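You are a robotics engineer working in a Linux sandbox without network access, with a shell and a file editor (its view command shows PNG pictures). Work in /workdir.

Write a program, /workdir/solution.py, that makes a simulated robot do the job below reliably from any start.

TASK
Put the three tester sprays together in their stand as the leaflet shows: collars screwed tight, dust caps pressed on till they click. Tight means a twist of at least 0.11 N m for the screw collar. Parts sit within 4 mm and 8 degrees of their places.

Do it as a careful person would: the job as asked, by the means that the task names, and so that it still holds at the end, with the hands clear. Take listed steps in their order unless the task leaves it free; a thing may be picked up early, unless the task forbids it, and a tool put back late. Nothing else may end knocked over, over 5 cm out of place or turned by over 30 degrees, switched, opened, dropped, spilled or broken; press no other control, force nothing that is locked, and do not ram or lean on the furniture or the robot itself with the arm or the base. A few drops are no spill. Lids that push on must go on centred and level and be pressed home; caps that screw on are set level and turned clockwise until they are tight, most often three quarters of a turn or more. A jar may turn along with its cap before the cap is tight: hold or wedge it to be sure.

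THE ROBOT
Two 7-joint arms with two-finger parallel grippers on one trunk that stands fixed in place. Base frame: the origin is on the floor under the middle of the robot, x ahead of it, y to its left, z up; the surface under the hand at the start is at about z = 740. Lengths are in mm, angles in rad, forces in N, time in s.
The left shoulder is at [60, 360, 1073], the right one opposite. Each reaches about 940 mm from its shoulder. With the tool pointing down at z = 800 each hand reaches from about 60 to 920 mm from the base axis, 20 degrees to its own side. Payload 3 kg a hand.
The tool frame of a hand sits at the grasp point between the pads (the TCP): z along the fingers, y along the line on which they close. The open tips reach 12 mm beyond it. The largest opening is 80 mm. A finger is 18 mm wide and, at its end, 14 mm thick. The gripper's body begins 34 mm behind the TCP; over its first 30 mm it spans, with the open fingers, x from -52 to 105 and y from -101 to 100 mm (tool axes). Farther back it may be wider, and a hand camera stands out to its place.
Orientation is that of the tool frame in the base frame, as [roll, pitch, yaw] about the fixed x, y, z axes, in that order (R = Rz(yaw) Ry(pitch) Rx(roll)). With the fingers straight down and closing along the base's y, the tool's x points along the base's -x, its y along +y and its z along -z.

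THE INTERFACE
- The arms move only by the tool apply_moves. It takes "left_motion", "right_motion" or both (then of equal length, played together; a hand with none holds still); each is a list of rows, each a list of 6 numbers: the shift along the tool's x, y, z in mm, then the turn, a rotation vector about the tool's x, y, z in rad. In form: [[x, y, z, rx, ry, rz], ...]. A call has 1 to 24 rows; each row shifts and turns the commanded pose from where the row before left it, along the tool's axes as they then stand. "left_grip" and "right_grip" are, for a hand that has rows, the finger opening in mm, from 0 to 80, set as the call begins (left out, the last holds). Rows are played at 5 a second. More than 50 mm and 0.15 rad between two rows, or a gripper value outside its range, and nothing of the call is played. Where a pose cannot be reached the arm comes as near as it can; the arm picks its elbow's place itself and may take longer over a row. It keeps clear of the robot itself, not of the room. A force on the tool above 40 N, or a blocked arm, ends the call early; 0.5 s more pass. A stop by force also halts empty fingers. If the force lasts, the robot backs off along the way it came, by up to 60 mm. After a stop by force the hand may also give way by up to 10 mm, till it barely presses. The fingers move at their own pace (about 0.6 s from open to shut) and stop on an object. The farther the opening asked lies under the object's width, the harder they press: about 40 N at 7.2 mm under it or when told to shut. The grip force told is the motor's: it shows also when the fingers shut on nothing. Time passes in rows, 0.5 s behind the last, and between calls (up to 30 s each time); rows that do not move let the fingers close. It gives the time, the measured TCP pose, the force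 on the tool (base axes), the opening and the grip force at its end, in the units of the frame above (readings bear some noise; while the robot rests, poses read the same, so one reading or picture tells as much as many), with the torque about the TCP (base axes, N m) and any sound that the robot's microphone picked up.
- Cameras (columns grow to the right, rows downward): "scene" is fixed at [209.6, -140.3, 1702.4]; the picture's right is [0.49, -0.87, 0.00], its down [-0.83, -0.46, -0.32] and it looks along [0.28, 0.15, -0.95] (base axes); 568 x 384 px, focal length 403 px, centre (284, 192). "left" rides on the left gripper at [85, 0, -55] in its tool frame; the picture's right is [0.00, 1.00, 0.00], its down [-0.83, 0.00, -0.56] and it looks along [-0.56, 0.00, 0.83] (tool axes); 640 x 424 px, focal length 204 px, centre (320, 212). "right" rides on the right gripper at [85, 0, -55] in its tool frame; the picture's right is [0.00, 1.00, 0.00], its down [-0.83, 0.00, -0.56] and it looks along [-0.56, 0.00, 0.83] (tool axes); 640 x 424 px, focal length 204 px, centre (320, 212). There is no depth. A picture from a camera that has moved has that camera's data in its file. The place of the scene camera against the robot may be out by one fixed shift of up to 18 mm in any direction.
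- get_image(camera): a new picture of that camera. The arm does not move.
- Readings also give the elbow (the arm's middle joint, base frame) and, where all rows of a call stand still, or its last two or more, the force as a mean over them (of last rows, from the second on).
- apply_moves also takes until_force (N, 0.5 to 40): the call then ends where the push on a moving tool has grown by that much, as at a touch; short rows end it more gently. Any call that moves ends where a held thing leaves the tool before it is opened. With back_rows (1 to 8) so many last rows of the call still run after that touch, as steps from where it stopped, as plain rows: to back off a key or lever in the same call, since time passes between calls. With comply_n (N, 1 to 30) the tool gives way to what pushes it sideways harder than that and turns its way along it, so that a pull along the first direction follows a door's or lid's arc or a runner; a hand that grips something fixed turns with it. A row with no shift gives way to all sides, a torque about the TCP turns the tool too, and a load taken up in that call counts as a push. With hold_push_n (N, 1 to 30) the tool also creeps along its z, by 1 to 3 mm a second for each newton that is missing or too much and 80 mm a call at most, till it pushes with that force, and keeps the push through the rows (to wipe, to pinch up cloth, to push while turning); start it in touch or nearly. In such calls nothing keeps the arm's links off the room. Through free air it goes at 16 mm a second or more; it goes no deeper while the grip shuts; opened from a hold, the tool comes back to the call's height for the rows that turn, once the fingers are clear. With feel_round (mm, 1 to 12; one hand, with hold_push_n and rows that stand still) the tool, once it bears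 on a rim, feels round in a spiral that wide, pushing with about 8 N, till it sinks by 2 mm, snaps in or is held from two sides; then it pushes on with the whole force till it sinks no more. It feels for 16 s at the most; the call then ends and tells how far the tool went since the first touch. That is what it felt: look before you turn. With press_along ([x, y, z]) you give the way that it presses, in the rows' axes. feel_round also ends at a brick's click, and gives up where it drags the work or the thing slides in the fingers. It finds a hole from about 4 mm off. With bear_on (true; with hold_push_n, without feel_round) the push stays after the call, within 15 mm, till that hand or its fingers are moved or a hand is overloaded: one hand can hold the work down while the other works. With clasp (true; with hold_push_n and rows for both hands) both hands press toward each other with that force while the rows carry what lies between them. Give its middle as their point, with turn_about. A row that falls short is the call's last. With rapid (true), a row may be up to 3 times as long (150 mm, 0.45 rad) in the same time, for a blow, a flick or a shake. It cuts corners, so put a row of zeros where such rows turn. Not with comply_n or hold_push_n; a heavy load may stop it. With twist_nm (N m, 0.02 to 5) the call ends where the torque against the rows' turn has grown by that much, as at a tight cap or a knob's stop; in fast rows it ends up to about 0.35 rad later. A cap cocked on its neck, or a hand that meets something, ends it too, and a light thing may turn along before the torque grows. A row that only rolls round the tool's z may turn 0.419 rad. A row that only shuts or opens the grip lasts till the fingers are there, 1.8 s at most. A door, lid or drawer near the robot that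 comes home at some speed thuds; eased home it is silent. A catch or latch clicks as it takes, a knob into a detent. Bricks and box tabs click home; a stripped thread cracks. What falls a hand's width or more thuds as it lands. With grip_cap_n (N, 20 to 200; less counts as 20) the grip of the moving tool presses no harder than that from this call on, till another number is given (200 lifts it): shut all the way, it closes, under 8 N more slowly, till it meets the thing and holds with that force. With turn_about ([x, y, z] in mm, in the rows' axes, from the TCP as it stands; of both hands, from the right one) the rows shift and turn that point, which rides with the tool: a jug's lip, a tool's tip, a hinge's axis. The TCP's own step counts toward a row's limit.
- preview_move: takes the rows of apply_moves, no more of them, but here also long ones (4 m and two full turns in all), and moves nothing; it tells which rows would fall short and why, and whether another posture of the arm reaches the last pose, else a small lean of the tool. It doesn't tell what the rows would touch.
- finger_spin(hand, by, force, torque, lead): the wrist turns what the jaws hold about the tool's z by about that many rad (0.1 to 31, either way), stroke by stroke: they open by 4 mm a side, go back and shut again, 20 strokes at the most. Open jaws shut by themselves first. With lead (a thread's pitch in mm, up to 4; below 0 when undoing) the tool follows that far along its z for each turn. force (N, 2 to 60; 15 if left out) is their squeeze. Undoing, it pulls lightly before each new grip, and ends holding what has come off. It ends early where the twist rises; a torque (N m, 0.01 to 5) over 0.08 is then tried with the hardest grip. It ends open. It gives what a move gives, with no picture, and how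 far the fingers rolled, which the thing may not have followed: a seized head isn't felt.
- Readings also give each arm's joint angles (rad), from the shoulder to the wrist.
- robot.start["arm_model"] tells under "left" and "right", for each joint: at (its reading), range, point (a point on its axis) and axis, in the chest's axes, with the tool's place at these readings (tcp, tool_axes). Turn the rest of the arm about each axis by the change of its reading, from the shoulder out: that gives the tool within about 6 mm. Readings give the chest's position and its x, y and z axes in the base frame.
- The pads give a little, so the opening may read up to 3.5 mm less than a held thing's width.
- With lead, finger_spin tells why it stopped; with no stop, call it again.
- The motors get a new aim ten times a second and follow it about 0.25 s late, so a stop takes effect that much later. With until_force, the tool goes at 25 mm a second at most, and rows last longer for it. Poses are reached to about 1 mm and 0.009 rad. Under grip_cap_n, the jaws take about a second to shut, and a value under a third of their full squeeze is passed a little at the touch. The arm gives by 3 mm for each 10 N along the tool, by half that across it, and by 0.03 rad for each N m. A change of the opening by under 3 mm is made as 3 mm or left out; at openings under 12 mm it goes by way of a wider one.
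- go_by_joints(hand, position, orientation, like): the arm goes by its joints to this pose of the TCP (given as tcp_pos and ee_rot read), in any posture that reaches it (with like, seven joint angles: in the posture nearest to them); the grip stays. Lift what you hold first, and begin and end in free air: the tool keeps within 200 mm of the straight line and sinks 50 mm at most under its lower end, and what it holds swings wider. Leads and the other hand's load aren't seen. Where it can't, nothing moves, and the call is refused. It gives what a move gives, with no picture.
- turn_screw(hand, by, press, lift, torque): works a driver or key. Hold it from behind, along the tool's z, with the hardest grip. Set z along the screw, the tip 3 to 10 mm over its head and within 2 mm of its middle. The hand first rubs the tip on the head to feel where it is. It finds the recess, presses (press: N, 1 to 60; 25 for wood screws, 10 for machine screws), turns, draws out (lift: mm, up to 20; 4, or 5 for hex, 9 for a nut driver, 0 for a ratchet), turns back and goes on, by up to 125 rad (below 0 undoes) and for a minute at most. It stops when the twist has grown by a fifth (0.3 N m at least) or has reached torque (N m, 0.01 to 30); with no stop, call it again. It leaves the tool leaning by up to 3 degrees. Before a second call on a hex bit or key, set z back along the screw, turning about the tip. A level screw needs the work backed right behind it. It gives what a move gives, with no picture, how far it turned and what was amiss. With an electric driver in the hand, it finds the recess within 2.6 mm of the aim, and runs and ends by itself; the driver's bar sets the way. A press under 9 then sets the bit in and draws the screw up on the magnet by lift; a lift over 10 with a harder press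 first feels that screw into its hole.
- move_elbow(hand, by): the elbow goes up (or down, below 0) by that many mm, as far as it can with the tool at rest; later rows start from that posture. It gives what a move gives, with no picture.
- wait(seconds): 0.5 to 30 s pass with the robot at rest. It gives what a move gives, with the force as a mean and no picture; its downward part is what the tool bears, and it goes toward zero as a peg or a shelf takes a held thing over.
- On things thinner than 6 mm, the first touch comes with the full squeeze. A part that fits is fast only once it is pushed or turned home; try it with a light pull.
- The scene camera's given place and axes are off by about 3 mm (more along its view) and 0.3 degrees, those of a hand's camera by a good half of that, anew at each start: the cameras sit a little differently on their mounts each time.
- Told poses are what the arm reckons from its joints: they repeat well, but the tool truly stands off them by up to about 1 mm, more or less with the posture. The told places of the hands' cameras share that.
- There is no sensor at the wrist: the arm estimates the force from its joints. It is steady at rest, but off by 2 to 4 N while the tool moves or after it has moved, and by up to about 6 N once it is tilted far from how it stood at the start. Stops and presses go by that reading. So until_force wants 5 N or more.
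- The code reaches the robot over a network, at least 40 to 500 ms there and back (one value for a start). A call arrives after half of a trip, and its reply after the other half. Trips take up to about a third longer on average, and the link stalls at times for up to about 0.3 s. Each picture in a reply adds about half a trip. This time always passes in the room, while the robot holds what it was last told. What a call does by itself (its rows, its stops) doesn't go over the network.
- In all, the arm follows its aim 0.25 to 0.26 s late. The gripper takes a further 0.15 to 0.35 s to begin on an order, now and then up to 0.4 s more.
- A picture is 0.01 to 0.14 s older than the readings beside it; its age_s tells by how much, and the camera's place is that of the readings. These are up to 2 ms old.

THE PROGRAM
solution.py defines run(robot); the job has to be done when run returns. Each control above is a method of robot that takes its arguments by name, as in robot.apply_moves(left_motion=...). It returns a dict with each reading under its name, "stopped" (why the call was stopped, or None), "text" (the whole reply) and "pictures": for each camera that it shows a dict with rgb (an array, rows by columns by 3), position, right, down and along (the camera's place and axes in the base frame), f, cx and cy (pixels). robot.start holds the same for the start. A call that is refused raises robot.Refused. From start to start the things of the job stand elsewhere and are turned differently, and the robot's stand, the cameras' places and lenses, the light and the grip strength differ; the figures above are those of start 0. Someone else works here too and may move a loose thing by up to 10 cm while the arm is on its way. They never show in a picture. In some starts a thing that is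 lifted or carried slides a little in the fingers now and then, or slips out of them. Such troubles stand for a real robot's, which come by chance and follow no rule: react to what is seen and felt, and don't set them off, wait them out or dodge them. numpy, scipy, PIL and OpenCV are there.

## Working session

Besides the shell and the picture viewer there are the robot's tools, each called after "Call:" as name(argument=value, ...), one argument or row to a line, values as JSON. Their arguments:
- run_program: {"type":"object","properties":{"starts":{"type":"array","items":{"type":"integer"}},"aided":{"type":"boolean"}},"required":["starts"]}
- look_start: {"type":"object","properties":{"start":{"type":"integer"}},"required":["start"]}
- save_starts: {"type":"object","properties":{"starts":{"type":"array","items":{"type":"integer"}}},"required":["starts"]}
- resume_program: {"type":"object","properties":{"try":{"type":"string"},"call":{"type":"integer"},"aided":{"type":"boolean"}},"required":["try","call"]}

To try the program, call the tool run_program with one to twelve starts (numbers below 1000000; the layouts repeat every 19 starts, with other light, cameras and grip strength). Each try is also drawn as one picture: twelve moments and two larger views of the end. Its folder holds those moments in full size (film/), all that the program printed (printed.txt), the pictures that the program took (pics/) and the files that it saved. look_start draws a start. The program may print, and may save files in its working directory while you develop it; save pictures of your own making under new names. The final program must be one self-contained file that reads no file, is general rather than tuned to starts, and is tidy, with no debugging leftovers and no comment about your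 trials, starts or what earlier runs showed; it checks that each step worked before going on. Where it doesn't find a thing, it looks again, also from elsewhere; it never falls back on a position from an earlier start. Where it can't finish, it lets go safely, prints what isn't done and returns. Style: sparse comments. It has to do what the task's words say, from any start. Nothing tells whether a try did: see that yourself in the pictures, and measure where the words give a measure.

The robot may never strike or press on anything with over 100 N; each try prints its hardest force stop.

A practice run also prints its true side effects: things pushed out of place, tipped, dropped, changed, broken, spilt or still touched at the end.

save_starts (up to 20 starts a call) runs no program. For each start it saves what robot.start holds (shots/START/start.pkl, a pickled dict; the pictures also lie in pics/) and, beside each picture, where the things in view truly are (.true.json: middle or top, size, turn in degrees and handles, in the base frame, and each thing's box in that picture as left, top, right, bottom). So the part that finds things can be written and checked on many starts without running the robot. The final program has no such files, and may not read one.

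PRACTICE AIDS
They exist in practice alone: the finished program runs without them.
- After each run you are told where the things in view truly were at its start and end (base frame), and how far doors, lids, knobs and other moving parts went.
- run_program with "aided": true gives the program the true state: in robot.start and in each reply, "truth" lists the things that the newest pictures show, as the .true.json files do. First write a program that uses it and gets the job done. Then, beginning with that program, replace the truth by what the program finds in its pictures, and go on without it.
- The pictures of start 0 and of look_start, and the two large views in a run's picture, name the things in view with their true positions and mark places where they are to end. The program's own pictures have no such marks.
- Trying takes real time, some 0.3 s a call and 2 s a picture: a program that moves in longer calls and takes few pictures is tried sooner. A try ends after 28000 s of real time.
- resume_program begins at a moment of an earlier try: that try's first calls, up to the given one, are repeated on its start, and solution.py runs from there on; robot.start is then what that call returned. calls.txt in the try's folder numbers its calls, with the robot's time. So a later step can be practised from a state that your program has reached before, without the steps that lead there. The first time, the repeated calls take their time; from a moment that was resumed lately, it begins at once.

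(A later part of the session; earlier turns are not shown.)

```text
right go [ 642. -111.  925.] -> [641.2, -111.8, 924.9] [3.14, 0.0, -1.744] F [0.0, 1.5, -0.9] open 80.2 None [] 4.28
right go [ 642. -111. 1045.] -> [641.2, -110.8, 1044.6] [3.14, 0.002, 3.138] F [0.3, 2.0, -0.9] open 80.2 None [] 2.89
right go [ 330. -580. 1080.] -> [328.9, -580.6, 1079.6] [3.136, 0.002, 2.623] F [1.4, -0.3, -0.2] open 80.2 None [] 3.41
left go [ 400.  170. 1045.] -> [399.1, 170.2, 1045.0] [3.14, -0.003, -3.14] F [-0.6, 1.0, -0.7] open 80.2 None [] 3.23
left go [ 660.  170. 1045.] -> [658.9, 169.5, 1045.4] [-3.14, -0.002, -3.14] F [-0.4, -0.5, -1.3] open 80.2 None [] 2.5
left go [ 560.    0. 1045.] -> [560.2, 0.6, 1044.8] [-3.138, 0.002, 2.096] F [-1.3, -0.9, -0.2] open 80.2 None [] 1.97
left go [ 642.  -71. 1045.] -> [642.0, -71.0, 1045.2] [-3.14, -0.004, -3.137] F [-1.4, 1.1, -0.2] open 80.2 None [] 2.63
left go [642. -71. 925.] -> [641.9, -70.8, 925.4] [-3.14, -0.004, -3.14] F [-0.6, -0.1, 0.4] open 80.2 None [] 1.61
left go [642. -71. 925.] -> [641.5, -70.8, 925.9] [-3.141, 0.002, 1.745] F [-0.8, 1.1, -0.8] open 80.2 None [] 2.84
left go [642. -71. 925.] -> [641.7, -70.8, 925.7] [-3.14, -0.005, -1.738] F [-0.4, 0.4, -1.0] open 80.2 None [] 3.19
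left go [ 642.  -71. 1045.] -> [642.0, -71.4, 1045.1] [-3.141, -0.002, -3.138] F [-0.7, -0.2, -0.8] open 80.2 None [] 2.67
left go [ 330.  580. 1080.] -> [328.8, 579.1, 1078.6] [3.14, -0.002, -2.619] F [-0.2, -1.3, 0.0] open 80.2 None [] 4.13

start 5: the program ran to its end; ended at 58 s after 32 calls; force stops 0; side effects: none; picture: runs/013_start5/film.png
truly, at the start (base frame, mm): tester stand middle [554.0, -9.0, 758.0], turned -84.0 degrees; purple spray bottle middle [554.0, -225.0, 799.0], turned 30.0 degrees; mist pump middle [555.0, 213.0, 823.0], turned -83.0 degrees; green spray bottle middle [685.0, -35.0, 799.0], turned 93.0 degrees; mist pump middle [602.0, 218.0, 823.0], turned -83.0 degrees; orange spray bottle middle [673.0, 59.0, 799.0], turned 90.0 degrees; mist pump middle [650.0, 224.0, 823.0], turned -83.0 degrees; tester sign middle [442.0, 38.0, 767.0], turned -78.0 degrees; screw collar middle [419.0, 163.0, 752.0], turned -63.0 degrees; dust cap middle [642.0, 127.0, 756.0], turned 2.0 degrees; screw collar middle [357.0, 186.0, 752.0], turned 167.0 degrees; dust cap middle [646.0, -163.0, 756.0], turned 106.0 degrees; screw collar middle [421.0, -164.0, 752.0], turned 141.0 degrees; dust cap middle [345.0, -27.0, 756.0], turned 8.0 degrees; pump holder middle [602.0, 218.0, 801.0], turned -83.0 degrees; cistern blocks carton middle [549.0, 315.0, 749.0], turned -90.0 degrees
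truly, at the end (base frame, mm): tester stand middle [554.0, -9.0, 758.0], turned -84.0 degrees; purple spray bottle middle [554.0, -225.0, 799.0], turned 30.0 degrees; mist pump middle [555.0, 213.0, 823.0], turned -83.0 degrees; green spray bottle middle [685.0, -35.0, 799.0], turned 93.0 degrees; mist pump middle [602.0, 218.0, 823.0], turned -83.0 degrees; orange spray bottle middle [673.0, 59.0, 799.0], turned 90.0 degrees; mist pump middle [650.0, 224.0, 823.0], turned -83.0 degrees; tester sign middle [442.0, 38.0, 767.0], turned -78.0 degrees; screw collar middle [419.0, 163.0, 752.0], turned -63.0 degrees; dust cap middle [642.0, 127.0, 756.0], turned 2.0 degrees; screw collar middle [357.0, 186.0, 752.0], turned 167.0 degrees; dust cap middle [646.0, -163.0, 756.0], turned 106.0 degrees; screw collar middle [421.0, -164.0, 752.0], turned 141.0 degrees; dust cap middle [345.0, -27.0, 756.0], turned 8.0 degrees; green mailer front wall middle [375.0, 595.0, 741.0], turned to 0.0 degrees (shut 90.0, open 0.0); green mailer right front ear middle [376.0, 492.0, 741.0], turned to -0.0 degrees (shut 90.0, open 0.0)
truly, parts that move: green mailer front wall turns from 90 (shut) to 0 (open) degrees: 0 at the start, 0 to 0 on the way, 0 at the end; green mailer right front ear turns from 90 (shut) to 0 (open) degrees: -0 at the start, -0 to -0 on the way, -0 at the end
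left go [ 330.  580. 1080.] -> [330.2, 580.3, 1080.0] [3.14, 0.003, -2.618] F [-0.4, 0.1, 1.5] open 80.2 None [] 2.44
right go [ 400. -170. 1045.] -> [399.6, -170.5, 1044.9] [-3.14, 0.004, 3.14] F [-0.4, -1.2, -0.6] open 80.2 None [] 1.3
right go [ 660. -170. 1045.] -> [660.1, -170.6, 1045.2] [3.141, -0.003, -3.141] F [-1.2, -1.4, 1.5] open 80.2 None [] 1.41
right go [ 560.    0. 1045.] -> [559.0, -0.7, 1045.3] [-3.14, 0.003, -2.089] F [0.4, -0.8, -0.4] open 80.2 None [] 1.49
right go [ 514.  -29. 1045.] -> [513.4, -29.2, 1044.4] [3.137, 0.0, 3.14] F [-0.1, -0.9, -0.6] open 80.2 None [] 1.52
right go [514. -29. 925.] -> [513.6, -28.7, 925.2] [3.138, 0.0, -3.14] F [-0.8, 0.1, 0.6] open 80.2 None [] 0.97
right go [514. -29. 925.] -> [513.7, -29.0, 924.8] [-3.138, -0.002, 1.742] F [-0.3, -0.3, 0.0] open 80.2 None [] 1.95
right go [514. -29. 925.] -> [513.7, -29.2, 925.2] [3.14, 0.0, -1.742] F [-0.4, -1.1, -0.1] open 80.2 None [] 3.78
right go [ 514.  -29. 1045.] -> [513.4, -28.8, 1045.0] [-3.14, -0.002, 3.14] F [0.9, -1.4, -0.3] open 80.2 None [] 2.34
right go [ 330. -580. 1080.] -> [328.7, -579.4, 1079.8] [-3.141, 0.0, 2.618] F [-0.8, 1.2, -0.1] open 80.2 None [] 2.74
left go [ 400.  170. 1045.] -> [399.9, 169.4, 1044.6] [-3.141, -0.002, -3.138] F [-0.8, -0.1, 1.2] open 80.2 None [] 2.89
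left go [ 660.  170. 1045.] -> [659.6, 169.3, 1045.3] [3.14, 0.002, -3.138] F [0.2, 0.8, 2.2] open 80.2 None [] 2.06
left go [ 560.    0. 1045.] -> [559.3, 0.3, 1045.3] [-3.141, -0.005, 2.091] F [-0.2, 1.0, 1.0] open 80.2 None [] 1.93
left go [ 514.   11. 1045.] -> [512.8, 10.9, 1045.2] [-3.142, 0.005, -3.141] F [-0.6, 0.2, 1.6] open 80.2 None [] 1.56
left go [514.  11. 925.] -> [513.1, 10.7, 925.2] [3.14, 0.0, 3.138] F [-0.1, 0.4, 2.0] open 80.2 None [] 2.02
left go [514.  11. 925.] -> [513.6, 11.4, 925.3] [-3.138, 0.0, 1.742] F [-0.8, -0.1, 1.0] open 80.2 None [] 1.91
left go [514.  11. 925.] -> [513.3, 11.2, 924.8] [3.141, 0.002, -1.74] F [-0.4, -0.5, 0.8] open 80.2 None [] 3.06
left go [ 514.   11. 1045.] -> [513.8, 11.3, 1044.6] [3.136, 0.002, -3.14] F [-0.5, 0.1, 1.0] open 80.2 None [] 1.87
left go [ 330.  580. 1080.] -> [329.0, 579.7, 1078.7] [-3.138, 0.002, -2.623] F [0.5, -0.5, 2.2] open 80.2 None [] 2.14

start 6: the program ran to its end; ended at 53 s after 32 calls; force stops 0; side effects: none; picture: runs/013_start6/film.png
truly, at the start (base frame, mm): tester stand middle [602.0, 125.0, 758.0], turned -88.0 degrees; purple spray bottle middle [408.0, 38.0, 799.0], turned 51.0 degrees; mist pump middle [510.0, 316.0, 823.0], turned -93.0 degrees; green spray bottle middle [642.0, -64.0, 799.0], turned -157.0 degrees; mist pump middle [558.0, 313.0, 823.0], turned -93.0 degrees; orange spray bottle middle [472.0, -36.0, 799.0], turned 150.0 degrees; mist pump middle [606.0, 311.0, 823.0], turned -93.0 degrees; tester sign middle [481.0, 107.0, 767.0], turned -89.0 degrees; screw collar middle [783.0, 314.0, 752.0], turned 20.0 degrees; dust cap middle [425.0, 293.0, 756.0], turned 150.0 degrees; screw collar middle [420.0, -102.0, 752.0],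 turned 35.0 degrees; dust cap middle [409.0, 211.0, 756.0], turned 131.0 degrees; screw collar middle [511.0, -120.0, 752.0], turned 38.0 degrees; dust cap middle [731.0, 154.0, 756.0], turned 162.0 degrees; pump holder middle [558.0, 313.0, 801.0], turned -93.0 degrees; laundry bar carton middle [459.0, 415.0, 749.0], turned -90.0 degrees
truly, at the end (base frame, mm): tester stand middle [602.0, 125.0, 758.0], turned -88.0 degrees; purple spray bottle middle [408.0, 38.0, 799.0], turned 51.0 degrees; mist pump middle [510.0, 316.0, 823.0], turned -93.0 degrees; green spray bottle middle [642.0, -64.0, 799.0], turned -157.0 degrees; mist pump middle [558.0, 313.0, 823.0], turned -93.0 degrees; orange spray bottle middle [472.0, -36.0, 799.0], turned 150.0 degrees; mist pump middle [606.0, 311.0, 823.0], turned -93.0 degrees; tester sign middle [481.0, 107.0, 767.0], turned -89.0 degrees; screw collar middle [783.0, 314.0, 752.0], turned 20.0 degrees; dust cap middle [425.0, 293.0, 756.0], turned 150.0 degrees; screw collar middle [420.0, -102.0, 752.0], turned 35.0 degrees; dust cap middle [409.0, 211.0, 756.0], turned 131.0 degrees; screw collar middle [511.0, -120.0, 752.0], turned 38.0 degrees; dust cap middle [731.0, 154.0, 756.0], turned 162.0 degrees; green mailer right front ear middle [426.0, 592.0, 741.0], turned to -0.0 degrees (shut 90.0, open 0.0); green mailer front wall middle [425.0, 695.0, 741.0], turned to 0.0 degrees (shut 90.0, open 0.0)
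truly, parts that move: green mailer right front ear turns from 90 (shut) to 0 (open) degrees: -0 at the start, -0 to -0 on the way, -0 at the end; green mailer front wall turns from 90 (shut) to 0 (open) degrees: 0 at the start, 0 to 0 on the way, 0 at the end
left go [ 330.  580. 1080.] -> [329.7, 580.6, 1079.5] [-3.135, 0.0, -2.617] F [0.0, -0.1, 0.4] open 79.9 None [] 1.42
right go [ 400. -170. 1045.] -> [399.3, -170.6, 1043.6] [3.141, 0.004, -3.14] F [-2.8, 2.5, 1.1] open 79.9 None [] 1.52
right go [ 660. -170. 1045.] -> [660.3, -170.7, 1045.5] [-3.141, -0.001, -3.14] F [-4.0, 2.9, 1.5] open 79.9 None [] 1.55
right go [ 560.    0. 1045.] -> [559.7, -0.8, 1044.3] [-3.14, -0.002, -2.096] F [-0.9, 2.0, 1.9] open 79.9 None [] 1.64
right go [ 562.  105. 1045.] -> [562.4, 104.8, 1044.8] [-3.138, -0.002, 3.138] F [-1.2, 1.6, 0.6] open 79.9 None [] 1.85
right go [562. 105. 925.] -> [562.1, 104.2, 925.2] [-3.14, 0.0, -3.14] F [0.0, 1.4, 2.0] open 79.9 None [] 1.07
right go [562. 105. 925.] -> [563.5, 102.8, 924.5] [-3.14, 0.004, 1.74] F [-2.7, 0.5, 0.9] open 79.9 None [] 2.3
right go [562. 105. 925.] -> [562.0, 104.6, 924.5] [-3.137, 0.0, -1.742] F [-3.2, 2.2, 1.0] open 79.9 None [] 3.94
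right go [ 562.  105. 1045.] -> [562.1, 104.2, 1044.6] [3.14, 0.0, 3.136] F [-2.9, 1.8, 1.8] open 79.9 None [] 2.25
right go [ 330. -580. 1080.] -> [329.3, -580.8, 1078.8] [-3.14, 0.002, 2.62] F [-1.5, 2.3, 0.4] open 79.9 None [] 3.69
left go [ 400.  170. 1045.] -> [399.6, 170.1, 1043.9] [3.135, -0.002, -3.142] F [-0.3, 2.3, 0.1] open 79.9 None [] 2.88
left go [ 660.  170. 1045.] -> [660.3, 170.6, 1044.3] [3.138, -0.005, -3.141] F [-0.8, 1.2, 0.0] open 79.9 None [] 1.78
left go [ 560.    0. 1045.] -> [559.6, 0.1, 1044.0] [3.14, -0.003, 2.093] F [1.0, 1.2, -1.3] open 79.9 None [] 1.77
left go [ 562.  145. 1045.] -> [562.1, 144.9, 1045.0] [-3.136, 0.004, 3.142] F [-1.7, -0.8, -1.4] open 79.9 None [] 2.19
left go [562. 145. 925.] -> [562.2, 144.7, 924.6] [-3.14, 0.002, 3.138] F [-1.8, 0.4, 0.2] open 79.9 None [] 1.25
left go [562. 145. 925.] -> [561.8, 144.3, 924.2] [-3.138, 0.002, 1.742] F [-1.6, 0.4, -0.1] open 79.9 None [] 1.81
left go [562. 145. 925.] -> [562.1, 145.0, 924.3] [-3.141, 0.0, -1.74] F [-0.3, 1.6, -0.2] open 79.9 None [] 2.88
left go [ 562.  145. 1045.] -> [562.0, 144.9, 1045.2] [3.141, 0.002, 3.14] F [0.8, 0.7, -1.1] open 79.9 None [] 1.67
left go [ 330.  580. 1080.] -> [330.6, 579.0, 1079.1] [3.14, -0.002, -2.618] F [-0.7, 0.3, -0.2] open 79.9 None [] 2.56

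start 7: the program ran to its end; ended at 63 s after 32 calls; force stops 0; side effects: none; picture: runs/013_start7/film.png
truly, at the start (base frame, mm): tester stand middle [669.0, 115.0, 758.0], turned -88.0 degrees; purple spray bottle middle [553.0, -92.0, 799.0], turned -74.0 degrees; mist pump middle [624.0, 290.0, 823.0], turned -88.0 degrees; green spray bottle middle [855.0, -108.0, 799.0], turned 44.0 degrees; mist pump middle [672.0, 292.0, 823.0], turned -88.0 degrees; orange spray bottle middle [697.0, -68.0, 799.0], turned 40.0 degrees; mist pump middle [720.0, 294.0, 823.0], turned -88.0 degrees; tester sign middle [555.0, 111.0, 767.0], turned -95.0 degrees; screw collar middle [560.0, 284.0, 752.0], turned 87.0 degrees; dust cap middle [508.0, 292.0, 756.0], turned 179.0 degrees; screw collar middle [448.0, 74.0, 752.0], turned 3.0 degrees; dust cap middle [470.0, -18.0, 756.0], turned 6.0 degrees; screw collar middle [787.0, 153.0, 752.0], turned 176.0 degrees; dust cap middle [454.0, -121.0, 756.0], turned -127.0 degrees; pump holder middle [672.0, 292.0, 801.0], turned -88.0 degrees; laundry bar carton middle [509.0, 415.0, 749.0], turned -90.0 degrees
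truly, at the end (base frame, mm): tester stand middle [669.0, 115.0, 758.0], turned -88.0 degrees; purple spray bottle middle [553.0, -92.0, 799.0], turned -74.0 degrees; mist pump middle [624.0, 290.0, 823.0], turned -88.0 degrees; green spray bottle middle [855.0, -108.0, 799.0], turned 44.0 degrees; mist pump middle [672.0, 292.0, 823.0], turned -88.0 degrees; orange spray bottle middle [697.0, -68.0, 799.0], turned 40.0 degrees; mist pump middle [720.0, 294.0, 823.0], turned -88.0 degrees; tester sign middle [555.0, 111.0, 767.0], turned -95.0 degrees; screw collar middle [560.0, 284.0, 752.0], turned 87.0 degrees; dust cap middle [508.0, 292.0, 756.0], turned 179.0 degrees; screw collar middle [448.0, 74.0, 752.0], turned 3.0 degrees; dust cap middle [470.0, -18.0, 756.0], turned 6.0 degrees; screw collar middle [787.0, 153.0, 752.0], turned 176.0 degrees; dust cap middle [454.0, -121.0, 756.0], turned -127.0 degrees; green mailer right front ear middle [476.0, 592.0, 741.0], turned to -0.0 degrees (shut 90.0, open 0.0); green mailer front wall middle [475.0, 695.0, 741.0], turned to 0.0 degrees (shut 90.0, open 0.0)
truly, parts that move: green mailer right front ear turns from 90 (shut) to 0 (open) degrees: -0 at the start, -0 to -0 on the way, -0 at the end; green mailer front wall turns from 90 (shut) to 0 (open) degrees: 0 at the start, 0 to 0 on the way, 0 at the end
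left go [ 330.  580. 1080.] -> [329.8, 580.2, 1080.7] [-3.135, 0.002, -2.616] F [-1.1, 1.4, 0.1] open 80.1 None [] 1.36
right go [ 400. -170. 1045.] -> [399.9, -170.4, 1044.4] [3.14, 0.004, 3.141] F [-0.6, 0.8, -0.3] open 80.1 None [] 1.04
right go [ 660. -170. 1045.] -> [659.2, -170.4, 1045.0] [3.141, -0.002, -3.14] F [-2.0, -0.7, 1.5] open 80.1 None [] 1.61
right go [ 560.    0. 1045.] -> [559.4, -0.5, 1044.3] [-3.138, 0.0, -2.091] F [-1.6, -1.0, 0.7] open 80.1 None [] 1.67
right go [ 629.   95. 1045.] -> [628.6, 95.0, 1044.4] [-3.138, -0.002, 3.136] F [-1.3, 0.0, -0.9] open 80.1 None [] 2.02
right go [629.  95. 925.] -> [628.7, 94.8, 925.4] [-3.138, 0.0, 3.14] F [0.5, -0.4, 2.1] open 80.1 None [] 1.59
right go [629.  95. 925.] -> [629.0, 95.0, 925.0] [-3.141, 0.002, 1.746] F [-1.1, -1.0, 0.4] open 80.1 None [] 2.55
right go [629.  95. 925.] -> [629.0, 94.7, 925.0] [-3.142, 0.0, -1.742] F [0.9, -0.6, 0.8] open 80.1 None [] 4.48
right go [ 629.   95. 1045.] -> [628.5, 94.9, 1045.4] [3.14, 0.002, 3.138] F [-0.9, -0.6, 0.5] open 80.1 None [] 2.38
right go [ 330. -580. 1080.] -> [330.1, -579.1, 1078.5] [-3.14, 0.002, 2.618] F [-1.8, -0.1, 0.3] open 80.1 None [] 4.07
left go [ 400.  170. 1045.] -> [399.3, 170.2, 1045.1] [3.14, 0.002, 3.14] F [-0.9, 0.1, 0.6] open 80.1 None [] 3.01
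left go [ 660.  170. 1045.] -> [659.8, 169.7, 1045.2] [-3.14, 0.0, 3.14] F [-1.8, -1.0, -0.5] open 80.1 None [] 1.96
left go [ 560.    0. 1045.] -> [559.9, -0.1, 1045.0] [-3.141, -0.002, 2.093] F [-0.5, 0.9, 0.9] open 80.1 None [] 1.9
left go [ 629.  135. 1045.] -> [627.8, 134.7, 1045.0] [-3.14, -0.002, -3.142] F [-0.9, -0.4, 0.1] open 80.1 None [] 1.68
left go [629. 135. 925.] -> [628.1, 134.7, 925.1] [3.141, -0.002, 3.138] F [-2.2, 1.0, 1.0] open 80.1 None [] 1.79
left go [629. 135. 925.] -> [629.0, 134.6, 925.1] [-3.14, -0.003, 1.74] F [-1.1, 0.6, -0.1] open 80.1 None [] 2.49
left go [629. 135. 925.] -> [628.6, 135.0, 925.6] [-3.138, 0.0, -1.744] F [-1.4, 0.1, 0.5] open 80.1 None [] 2.94
left go [ 629.  135. 1045.] -> [628.3, 133.9, 1045.6] [-3.141, 0.003, 3.136] F [-1.0, 1.5, 0.8] open 80.1 None [] 1.83
left go [ 330.  580. 1080.] -> [330.0, 579.8, 1080.3] [3.14, 0.0, -2.623] F [-1.8, -0.1, 0.2] open 80.1 None [] 2.63

start 8: the program ran to its end; ended at 58 s after 32 calls; force stops 0; side effects: none; picture: runs/013_start8/film.png
truly, at the start (base frame, mm): tester stand middle [662.0, -88.0, 758.0], turned -90.0 degrees; purple spray bottle middle [648.0, -250.0, 799.0], turned -13.0 degrees; mist pump middle [655.0, 99.0, 823.0], turned -87.0 degrees; green spray bottle middle [727.0, -263.0, 799.0], turned -140.0 degrees; mist pump middle [703.0, 102.0, 823.0], turned -87.0 degrees; orange spray bottle middle [494.0, -272.0, 799.0], turned -108.0 degrees; mist pump middle [751.0, 104.0, 823.0], turned -87.0 degrees; tester sign middle [548.0, -70.0, 767.0], turned -114.0 degrees; screw collar middle [478.0, 117.0, 752.0], turned -161.0 degrees; dust cap middle [466.0, -129.0, 756.0], turned 131.0 degrees; screw collar middle [563.0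, -217.0, 752.0], turned 22.0 degrees; dust cap middle [804.0, -292.0, 756.0], turned 11.0 degrees; screw collar middle [562.0, 142.0, 752.0], turned 30.0 degrees; dust cap middle [436.0, -196.0, 756.0], turned -90.0 degrees; sign holder middle [548.0, -70.0, 749.0], turned -24.0 degrees; laundry bar carton middle [509.0, 215.0, 749.0], turned -90.0 degrees
truly, at the end (base frame, mm): tester stand middle [662.0, -88.0, 758.0], turned -90.0 degrees; purple spray bottle middle [648.0, -250.0, 799.0], turned -13.0 degrees; mist pump middle [655.0, 99.0, 823.0], turned -87.0 degrees; green spray bottle middle [727.0, -263.0, 799.0], turned -140.0 degrees; mist pump middle [703.0, 102.0, 823.0], turned -87.0 degrees; orange spray bottle middle [494.0, -272.0, 799.0], turned -108.0 degrees; mist pump middle [751.0, 104.0, 823.0], turned -87.0 degrees; tester sign middle [548.0, -70.0, 767.0], turned -114.0 degrees; screw collar middle [478.0, 117.0, 752.0], turned -161.0 degrees; dust cap middle [466.0, -129.0, 756.0], turned 131.0 degrees; screw collar middle [563.0, -217.0, 752.0], turned 22.0 degrees; dust cap middle [804.0, -292.0, 756.0], turned 11.0 degrees; screw collar middle [562.0, 142.0, 752.0], turned 30.0 degrees; dust cap middle [436.0, -196.0, 756.0], turned -90.0 degrees; green mailer left front ear middle [476.0, 598.0, 741.0], turned to -0.0 degrees (shut 90.0, open 0.0); green mailer front wall middle [475.0, 495.0, 741.0], turned to 0.0 degrees (shut 90.0, open 0.0)
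truly, parts that move: green mailer left front ear turns from 90 (shut) to 0 (open) degrees: -0 at the start, -0 to -0 on the way, -0 at the end; green mailer front wall turns from 90 (shut) to 0 (open) degrees: 0 at the start, 0 to 0 on the way, 0 at the end; green mailer right inner wall turns from 90 (shut) to 0 (open) degrees: 0 at the start, 0 to 0 on the way, 0 at the end
left go [ 330.  580. 1080.] -> [329.1, 579.6, 1079.4] [3.14, 0.003, -2.622] F [0.1, -1.2, 1.2] open 80.0 None [] 2.87
right go [ 400. -170. 1045.] -> [399.4, -169.9, 1045.4] [-3.14, 0.003, 3.141] F [-1.4, 0.1, 0.8] open 80.0 None [] 1.02
right go [ 660. -170. 1045.] -> [659.5, -170.4, 1045.2] [3.141, -0.004, -3.14] F [-2.9, 0.5, 1.0] open 80.0 None [] 1.76
right go [ 560.    0. 1045.] -> [559.0, -0.7, 1044.6] [-3.14, -0.005, -2.091] F [-0.1, 0.1, 1.4] open 80.0 None [] 2.28
right go [ 622. -108. 1045.] -> [621.3, -108.0, 1045.6] [3.138, -0.002, 3.14] F [-1.2, -0.3, 1.3] open 80.0 None [] 1.81
right go [ 622. -108.  925.] -> [621.8, -108.2, 925.2] [3.14, -0.002, -3.14] F [-0.4, -0.9, 2.4] open 80.0 None [] 0.95
right go [ 622. -108.  925.] -> [621.8, -108.4, 925.0] [3.141, 0.002, 1.744] F [-1.3, 3.0, 1.9] open 80.0 None [] 1.81
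right go [ 622. -108.  925.] -> [621.6, -107.8, 924.7] [3.14, 0.0, -1.744] F [-0.6, 0.7, 1.2] open 80.0 None [] 2.96
right go [ 622. -108. 1045.] -> [621.1, -108.3, 1045.2] [3.142, 0.005, -3.142] F [-2.7, 0.6, 0.4] open 80.0 None [] 1.76
right go [ 330. -580. 1080.] -> [328.8, -580.1, 1080.4] [3.138, 0.001, 2.62] F [-0.9, -0.1, 1.0] open 80.0 None [] 2.79
left go [ 400.  170. 1045.] -> [399.6, 169.5, 1045.3] [3.135, -0.002, -3.138] F [0.8, -3.1, -0.6] open 80.0 None [] 2.76
left go [ 660.  170. 1045.] -> [660.1, 169.5, 1045.1] [3.138, -0.004, -3.14] F [0.3, -1.6, 0.1] open 80.0 None [] 1.5
left go [ 560.    0. 1045.] -> [559.7, -0.3, 1045.1] [3.14, 0.0, 2.093] F [0.9, -2.0, -0.2] open 80.0 None [] 2.12
left go [ 622.  -68. 1045.] -> [621.0, -68.3, 1044.9] [3.14, 0.002, -3.138] F [1.4, -1.6, -0.2] open 80.0 None [] 2.26
left go [622. -68. 925.] -> [621.6, -68.7, 925.5] [-3.142, 0.004, 3.14] F [0.2, -0.5, 0.6] open 80.0 None [] 1.93
left go [622. -68. 925.] -> [621.6, -68.3, 925.0] [3.138, -0.002, 1.744] F [0.6, -1.7, 0.7] open 80.0 None [] 2.36
left go [622. -68. 925.] -> [621.3, -68.5, 924.3] [3.14, -0.002, -1.744] F [-1.1, -1.4, 0.8] open 80.0 None [] 3.93
left go [ 622.  -68. 1045.] -> [621.8, -68.2, 1044.6] [-3.138, 0.002, -3.141] F [0.0, -0.9, 0.7] open 80.0 None [] 2.21
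left go [ 330.  580. 1080.] -> [328.9, 579.8, 1078.7] [3.14, 0.0, -2.618] F [1.1, -2.3, 0.1] open 80.0 None [] 3.42

start 9: the program ran to its end; ended at 61 s after 32 calls; force stops 0; side effects: none; picture: runs/013_start9/film.png
truly, at the start (base frame, mm): tester stand middle [699.0, 9.0, 758.0], turned -92.0 degrees; purple spray bottle middle [569.0, 98.0, 799.0], turned 26.0 degrees; mist pump middle [727.0, 174.0, 823.0], turned -89.0 degrees; green spray bottle middle [823.0, -1.0, 799.0], turned 116.0 degrees; mist pump middle [775.0, 175.0, 823.0], turned -89.0 degrees; orange spray bottle middle [791.0, -175.0, 799.0], turned 133.0 degrees; mist pump middle [823.0, 176.0, 823.0], turned -89.0 degrees; tester sign middle [576.0, -45.0, 767.0], turned -108.0 degrees; screw collar middle [808.0, 99.0, 752.0], turned 132.0 degrees; dust cap middle [546.0, 228.0, 756.0], turned 20.0 degrees; screw collar middle [647.0, 236.0, 752.0], turned 109.0 degrees; dust cap middle [555.0, -217.0, 756.0], turned 146.0 degrees; screw collar middle [800.0, 252.0, 752.0], turned 98.0 degrees; dust cap middle [481.0, -72.0, 756.0], turned -48.0 degrees; laundry bar carton middle [559.0, 315.0, 749.0], turned -90.0 degrees; cistern blocks carton middle [699.0, 315.0, 749.0], turned -90.0 degrees
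truly, at the end (base frame, mm): tester stand middle [699.0, 9.0, 758.0], turned -92.0 degrees; purple spray bottle middle [569.0, 98.0, 799.0], turned 26.0 degrees; mist pump middle [727.0, 174.0, 823.0], turned -89.0 degrees; green spray bottle middle [823.0, -1.0, 799.0], turned 116.0 degrees; mist pump middle [775.0, 175.0, 823.0], turned -89.0 degrees; orange spray bottle middle [791.0, -175.0, 799.0], turned 133.0 degrees; mist pump middle [823.0, 176.0, 823.0], turned -89.0 degrees; tester sign middle [576.0, -45.0, 767.0], turned -108.0 degrees; screw collar middle [808.0, 99.0, 752.0], turned 132.0 degrees; dust cap middle [546.0, 228.0, 756.0], turned 20.0 degrees; screw collar middle [647.0, 236.0, 752.0], turned 109.0 degrees; dust cap middle [555.0, -217.0, 756.0], turned 146.0 degrees; screw collar middle [800.0, 252.0, 752.0], turned 98.0 degrees; dust cap middle [481.0, -72.0, 756.0], turned -48.0 degrees; green mailer front wall middle [525.0, 595.0, 741.0], turned to 0.0 degrees (shut 90.0, open 0.0); green mailer right front ear middle [526.0, 492.0, 741.0], turned to -0.0 degrees (shut 90.0, open 0.0)
truly, parts that move: green mailer front wall turns from 90 (shut) to 0 (open) degrees: 0 at the start, 0 to 0 on the way, 0 at the end; green mailer right front ear turns from 90 (shut) to 0 (open) degrees: -0 at the start, -0 to -0 on the way, -0 at the end
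left go [ 330.  580. 1080.] -> [329.9, 580.2, 1080.3] [-3.14, 0.0, -2.616] F [1.1, -2.5, -0.4] open 79.9 None [] 2.14
right go [ 400. -170. 1045.] -> [399.2, -170.0, 1044.9] [-3.142, 0.002, -3.141] F [-1.3, 1.4, -0.5] open 79.9 None [] 1.39
right go [ 660. -170. 1045.] -> [658.5, -170.5, 1046.3] [-3.142, 0.0, -3.141] F [-1.0, -0.2, -1.6] open 79.9 None [] 2.31
right go [ 560.    0. 1045.] -> [559.8, -0.3, 1044.9] [-3.137, -0.003, -2.095] F [-0.5, 2.9, 0.3] open 79.9 None [] 1.99
right go [ 659.  -11. 1045.] -> [659.1, -10.9, 1045.0] [-3.14, -0.005, 3.138] F [-2.8, 3.6, 0.3] open 79.9 None [] 1.49
right go [659. -11. 925.] -> [659.2, -11.3, 925.9] [3.141, -0.003, -3.141] F [-1.2, 2.9, 1.9] open 79.9 None [] 1.46
right go [659. -11. 925.] -> [658.6, -11.3, 925.4] [3.14, 0.0, 1.74] F [0.1, 1.1, -0.1] open 79.9 None [] 1.92
right go [659. -11. 925.] -> [659.2, -12.1, 924.8] [-3.136, 0.0, -1.749] F [-1.1, 1.2, 0.9] open 79.9 None [] 4.16
right go [ 659.  -11. 1045.] -> [659.0, -11.7, 1044.3] [-3.138, 0.003, 3.135] F [-1.8, 1.5, -1.1] open 79.9 None [] 1.59
right go [ 330. -580. 1080.] -> [329.1, -580.9, 1081.2] [-3.14, 0.0, 2.623] F [-0.6, 1.4, -0.4] open 79.9 None [] 2.76
left go [ 400.  170. 1045.] -> [399.6, 170.0, 1044.3] [3.14, 0.002, 3.138] F [0.0, -0.6, 1.1] open 79.9 None [] 2.56
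left go [ 660.  170. 1045.] -> [659.7, 169.8, 1044.3] [-3.141, 0.0, 3.138] F [-0.4, -1.2, 0.1] open 79.9 None [] 1.65
left go [ 560.    0. 1045.] -> [559.6, 0.2, 1044.4] [3.138, -0.005, 2.092] F [-1.1, -1.7, 0.1] open 79.9 None [] 1.98
left go [ 659.   29. 1045.] -> [658.6, 28.6, 1045.3] [-3.142, -0.002, -3.138] F [-1.9, -1.1, -1.4] open 79.9 None [] 2.08
left go [659.  29. 925.] -> [658.3, 28.4, 925.4] [-3.141, -0.002, 3.142] F [0.0, 0.4, 0.7] open 79.9 None [] 1.91
left go [659.  29. 925.] -> [658.2, 28.6, 924.7] [3.14, -0.002, 1.738] F [0.0, -0.9, -0.8] open 79.9 None [] 2.51
left go [659.  29. 925.] -> [658.0, 28.6, 924.9] [3.142, 0.002, -1.747] F [-1.5, -2.0, 0.0] open 79.9 None [] 4.28
left go [ 659.   29. 1045.] -> [658.0, 29.2, 1044.1] [3.141, 0.005, 3.138] F [-0.7, -1.4, -0.9] open 79.9 None [] 2.25
left go [ 330.  580. 1080.] -> [330.1, 580.4, 1079.8] [-3.135, 0.003, -2.621] F [-0.6, -0.6, 0.5] open 79.9 None [] 3.42
```

```bash
cd /workdir; ls; ls runs; cat base_explore.py; cat ortho.py; cat show.py; cat lay.py
```

```text
base_explore.py
ex2.py
lay.py
layouts.txt
mont.py
ortho.py
pics
runs
shots
show.py
solution.py
start0
v
002_start1
003_start0
004_start0
005_start0
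006_start0
007_start0
008_start0
009_start0
010_start0
011_start0
012_start0
013_start0
013_start1
013_start2
013_start3
013_start4
013_start5
013_start6
013_start7
013_start8
013_start9
import numpy as np, pickle, time
from scipy.spatial.transform import Rotation as Rot
DOWN=np.diag([-1.,1,-1])
def Rz(a): return Rot.from_euler('z',a).as_matrix()
def ori(yaw=0,pitch=0):
    return Rz(np.radians(yaw))@Rot.from_euler('y',-np.radians(pitch)).as_matrix()@DOWN
class X:
    def __init__(s,robot):
        s.r=robot; s.last=robot.start; s.n=0; s.shots=[]
        s.cmd={h:s.pose(h) for h in('left','right')}
    def pose(s,h):
        return np.array(s.last[h+'_tcp_pos']),Rot.from_euler('xyz',s.last[h+'_ee_rot']).as_matrix()
    def go(s,h,p,R=None,step=40,grip=None,**k):
        p0,R0=s.cmd[h]; p=np.array(p,float)
        if R is None: R=R0
        rv=Rot.from_matrix(R0.T@R).as_rotvec()
        n=max(1,int(np.ceil(np.linalg.norm(p-p0)/step)),int(np.ceil(np.linalg.norm(rv)/0.14)))
        rows=[];Rc=R0
        for i in range(n):
            rows.append(list(Rc.T@(p-p0)/n)+list(rv/n)); Rc=Rc@Rot.from_rotvec(rv/n).as_matrix()
        for i in range(0,n,24):
            a={h+'_motion':[[float(x) for x in r] for r in rows[i:i+24]]}
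            if grip is not None: a[h+'_grip']=grip
            t=time.time()
            s.last=s.r.apply_moves(**a,**k)
            if s.last['stopped']: break
        s.cmd[h]=(p,R) if not s.last['stopped'] else s.pose(h)
        print(h,'go',np.round(p,1),'->',s.last[h+'_tcp_pos'],s.last[h+'_ee_rot'],'F',s.last[h+'_contact_force'],'open',s.last[h+'_opening'],s.last['stopped'],list(s.last.get('pictures',{})),round(time.time()-t,2))
        return s.last
    def cam(s,h,target,dist,yaw,pitch):
        R=ori(yaw,pitch); along=R@np.array([-.562,0,.827])
        c=np.array(target,float)-along*dist
        return c-R@np.array([85,0,-55.]),R
    def shot(s,h,name):
        r=s.r.get_image(camera=h)
        p=r['pictures'][h]
        pickle.dump(dict(p,truth=r.get('truth'),tcp=s.pose(h) if h!='scene' else None),open(name+'.pkl','wb'))
        return p
import pickle,numpy as np,cv2
def load(f): return pickle.load(open(f,'rb'))
def proj(p,P):
    d=np.asarray(P,float)-p['position']
    z=d@p['along']
    return np.stack([p['cx']+p['f']*(d@p['right'])/z,p['cy']+p['f']*(d@p['down'])/z],-1)
def plane(p,o,u,v,ur,vr,sc=4,gamma=.6,grid=10,off=-.5):
    o,u,v=[np.array(a,float) for a in(o,u,v)]
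    U=np.arange(ur[0],ur[1],1/sc);V=np.arange(vr[1],vr[0],-1/sc)
    P=o+U[None,:,None]*u+V[:,None,None]*v
    q=proj(p,P).astype(np.float32)+off
    im=cv2.remap(p['rgb'][:,:,::-1].copy(),q[...,0],q[...,1],cv2.INTER_CUBIC)
    im=(255*(im/255.)**gamma).astype(np.uint8)
    ov=im.copy()
    for a in np.arange(np.ceil(ur[0]/grid)*grid,ur[1],grid):
        x=int(round((a-ur[0])*sc)); cv2.line(ov,(x,0),(x,len(V)),(0,0,255),1); cv2.putText(im,'%d'%a,(x+1,10),0,.33,(255,0,0));cv2.putText(ov,'%d'%a,(x+1,10),0,.33,(255,0,0))
    for a in np.arange(np.ceil(vr[0]/grid)*grid,vr[1],grid):
        y=int(round((vr[1]-a)*sc)); cv2.line(ov,(0,y),(len(U),y),(0,0,255),1); cv2.putText(im,'%d'%a,(0,y-1),0,.33,(255,0,0));cv2.putText(ov,'%d'%a,(0,y-1),0,.33,(255,0,0))
    return cv2.addWeighted(im,.7,ov,.3,0)
import sys,pickle,cv2,numpy as np
# show.py out scale cols files...   (hand pictures turned upright)
out,sc,cols=sys.argv[1],float(sys.argv[2]),int(sys.argv[3])
ims=[]
for f in sys.argv[4:]:
    crop=None
    if '@' in f: f,c=f.split('@'); crop=list(map(int,c.split(',')))
    im=pickle.load(open(f,'rb'))['rgb'][:,:,::-1] if f.endswith('pkl') else cv2.imread(f)
    if im.shape[0]==424: im=im[::-1,::-1]
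    if crop: im=im[crop[1]:crop[3],crop[0]:crop[2]]
    im=cv2.resize(np.ascontiguousarray(im),None,fx=sc,fy=sc,interpolation=cv2.INTER_CUBIC)
    cv2.putText(im,f.split('/')[-1],(5,15),0,.5,(0,0,255),1)
    ims.append(im)
H=max(i.shape[0] for i in ims);W=max(i.shape[1] for i in ims)
ims=[cv2.copyMakeBorder(i,0,H-i.shape[0],0,W-i.shape[1],0) for i in ims]
while len(ims)%cols: ims.append(ims[0]*0)
cv2.imwrite(out,np.vstack([np.hstack(ims[i:i+cols]) for i in range(0,len(ims),cols)]))
import pickle, numpy as np, json
short={'dust cap':'cap','screw collar':'col','green spray bottle':'G','orange spray bottle':'O','purple spray bottle':'P','pump holder':'hold','tester sign':'sign','tester stand':'STAND','mist pump':'pump'}
for s in range(19):
    th={}
    for c in ['scene','left','right']:
        for t in json.load(open(f'shots/{s}/pics/000_{c}.true.json'))['things']:
            if 'size' not in t:
                if s==7: print(t)
                continue
            th[(t['name'],tuple(t['centre']))]=t
    d=pickle.load(open(f'shots/{s}/start.pkl','rb'))
    o=[]
    for k in sorted(th):
        t=th[k]
        if t['name'] in short and t['name']!='mist pump':
            n=short[t['name']]
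            o.append(f"{n}({t['centre'][0]:.0f},{t['centre'][1]:.0f}"+(f",{t['yaw']:.0f})" if n not in('cap','col') else ')'))
    z={t['foot_top_z'][0] for t in th.values() if t['name']=='tester stand'}
    print(s,z,d['chest position'],d['pictures']['left']['f'],' '.join(o))
```

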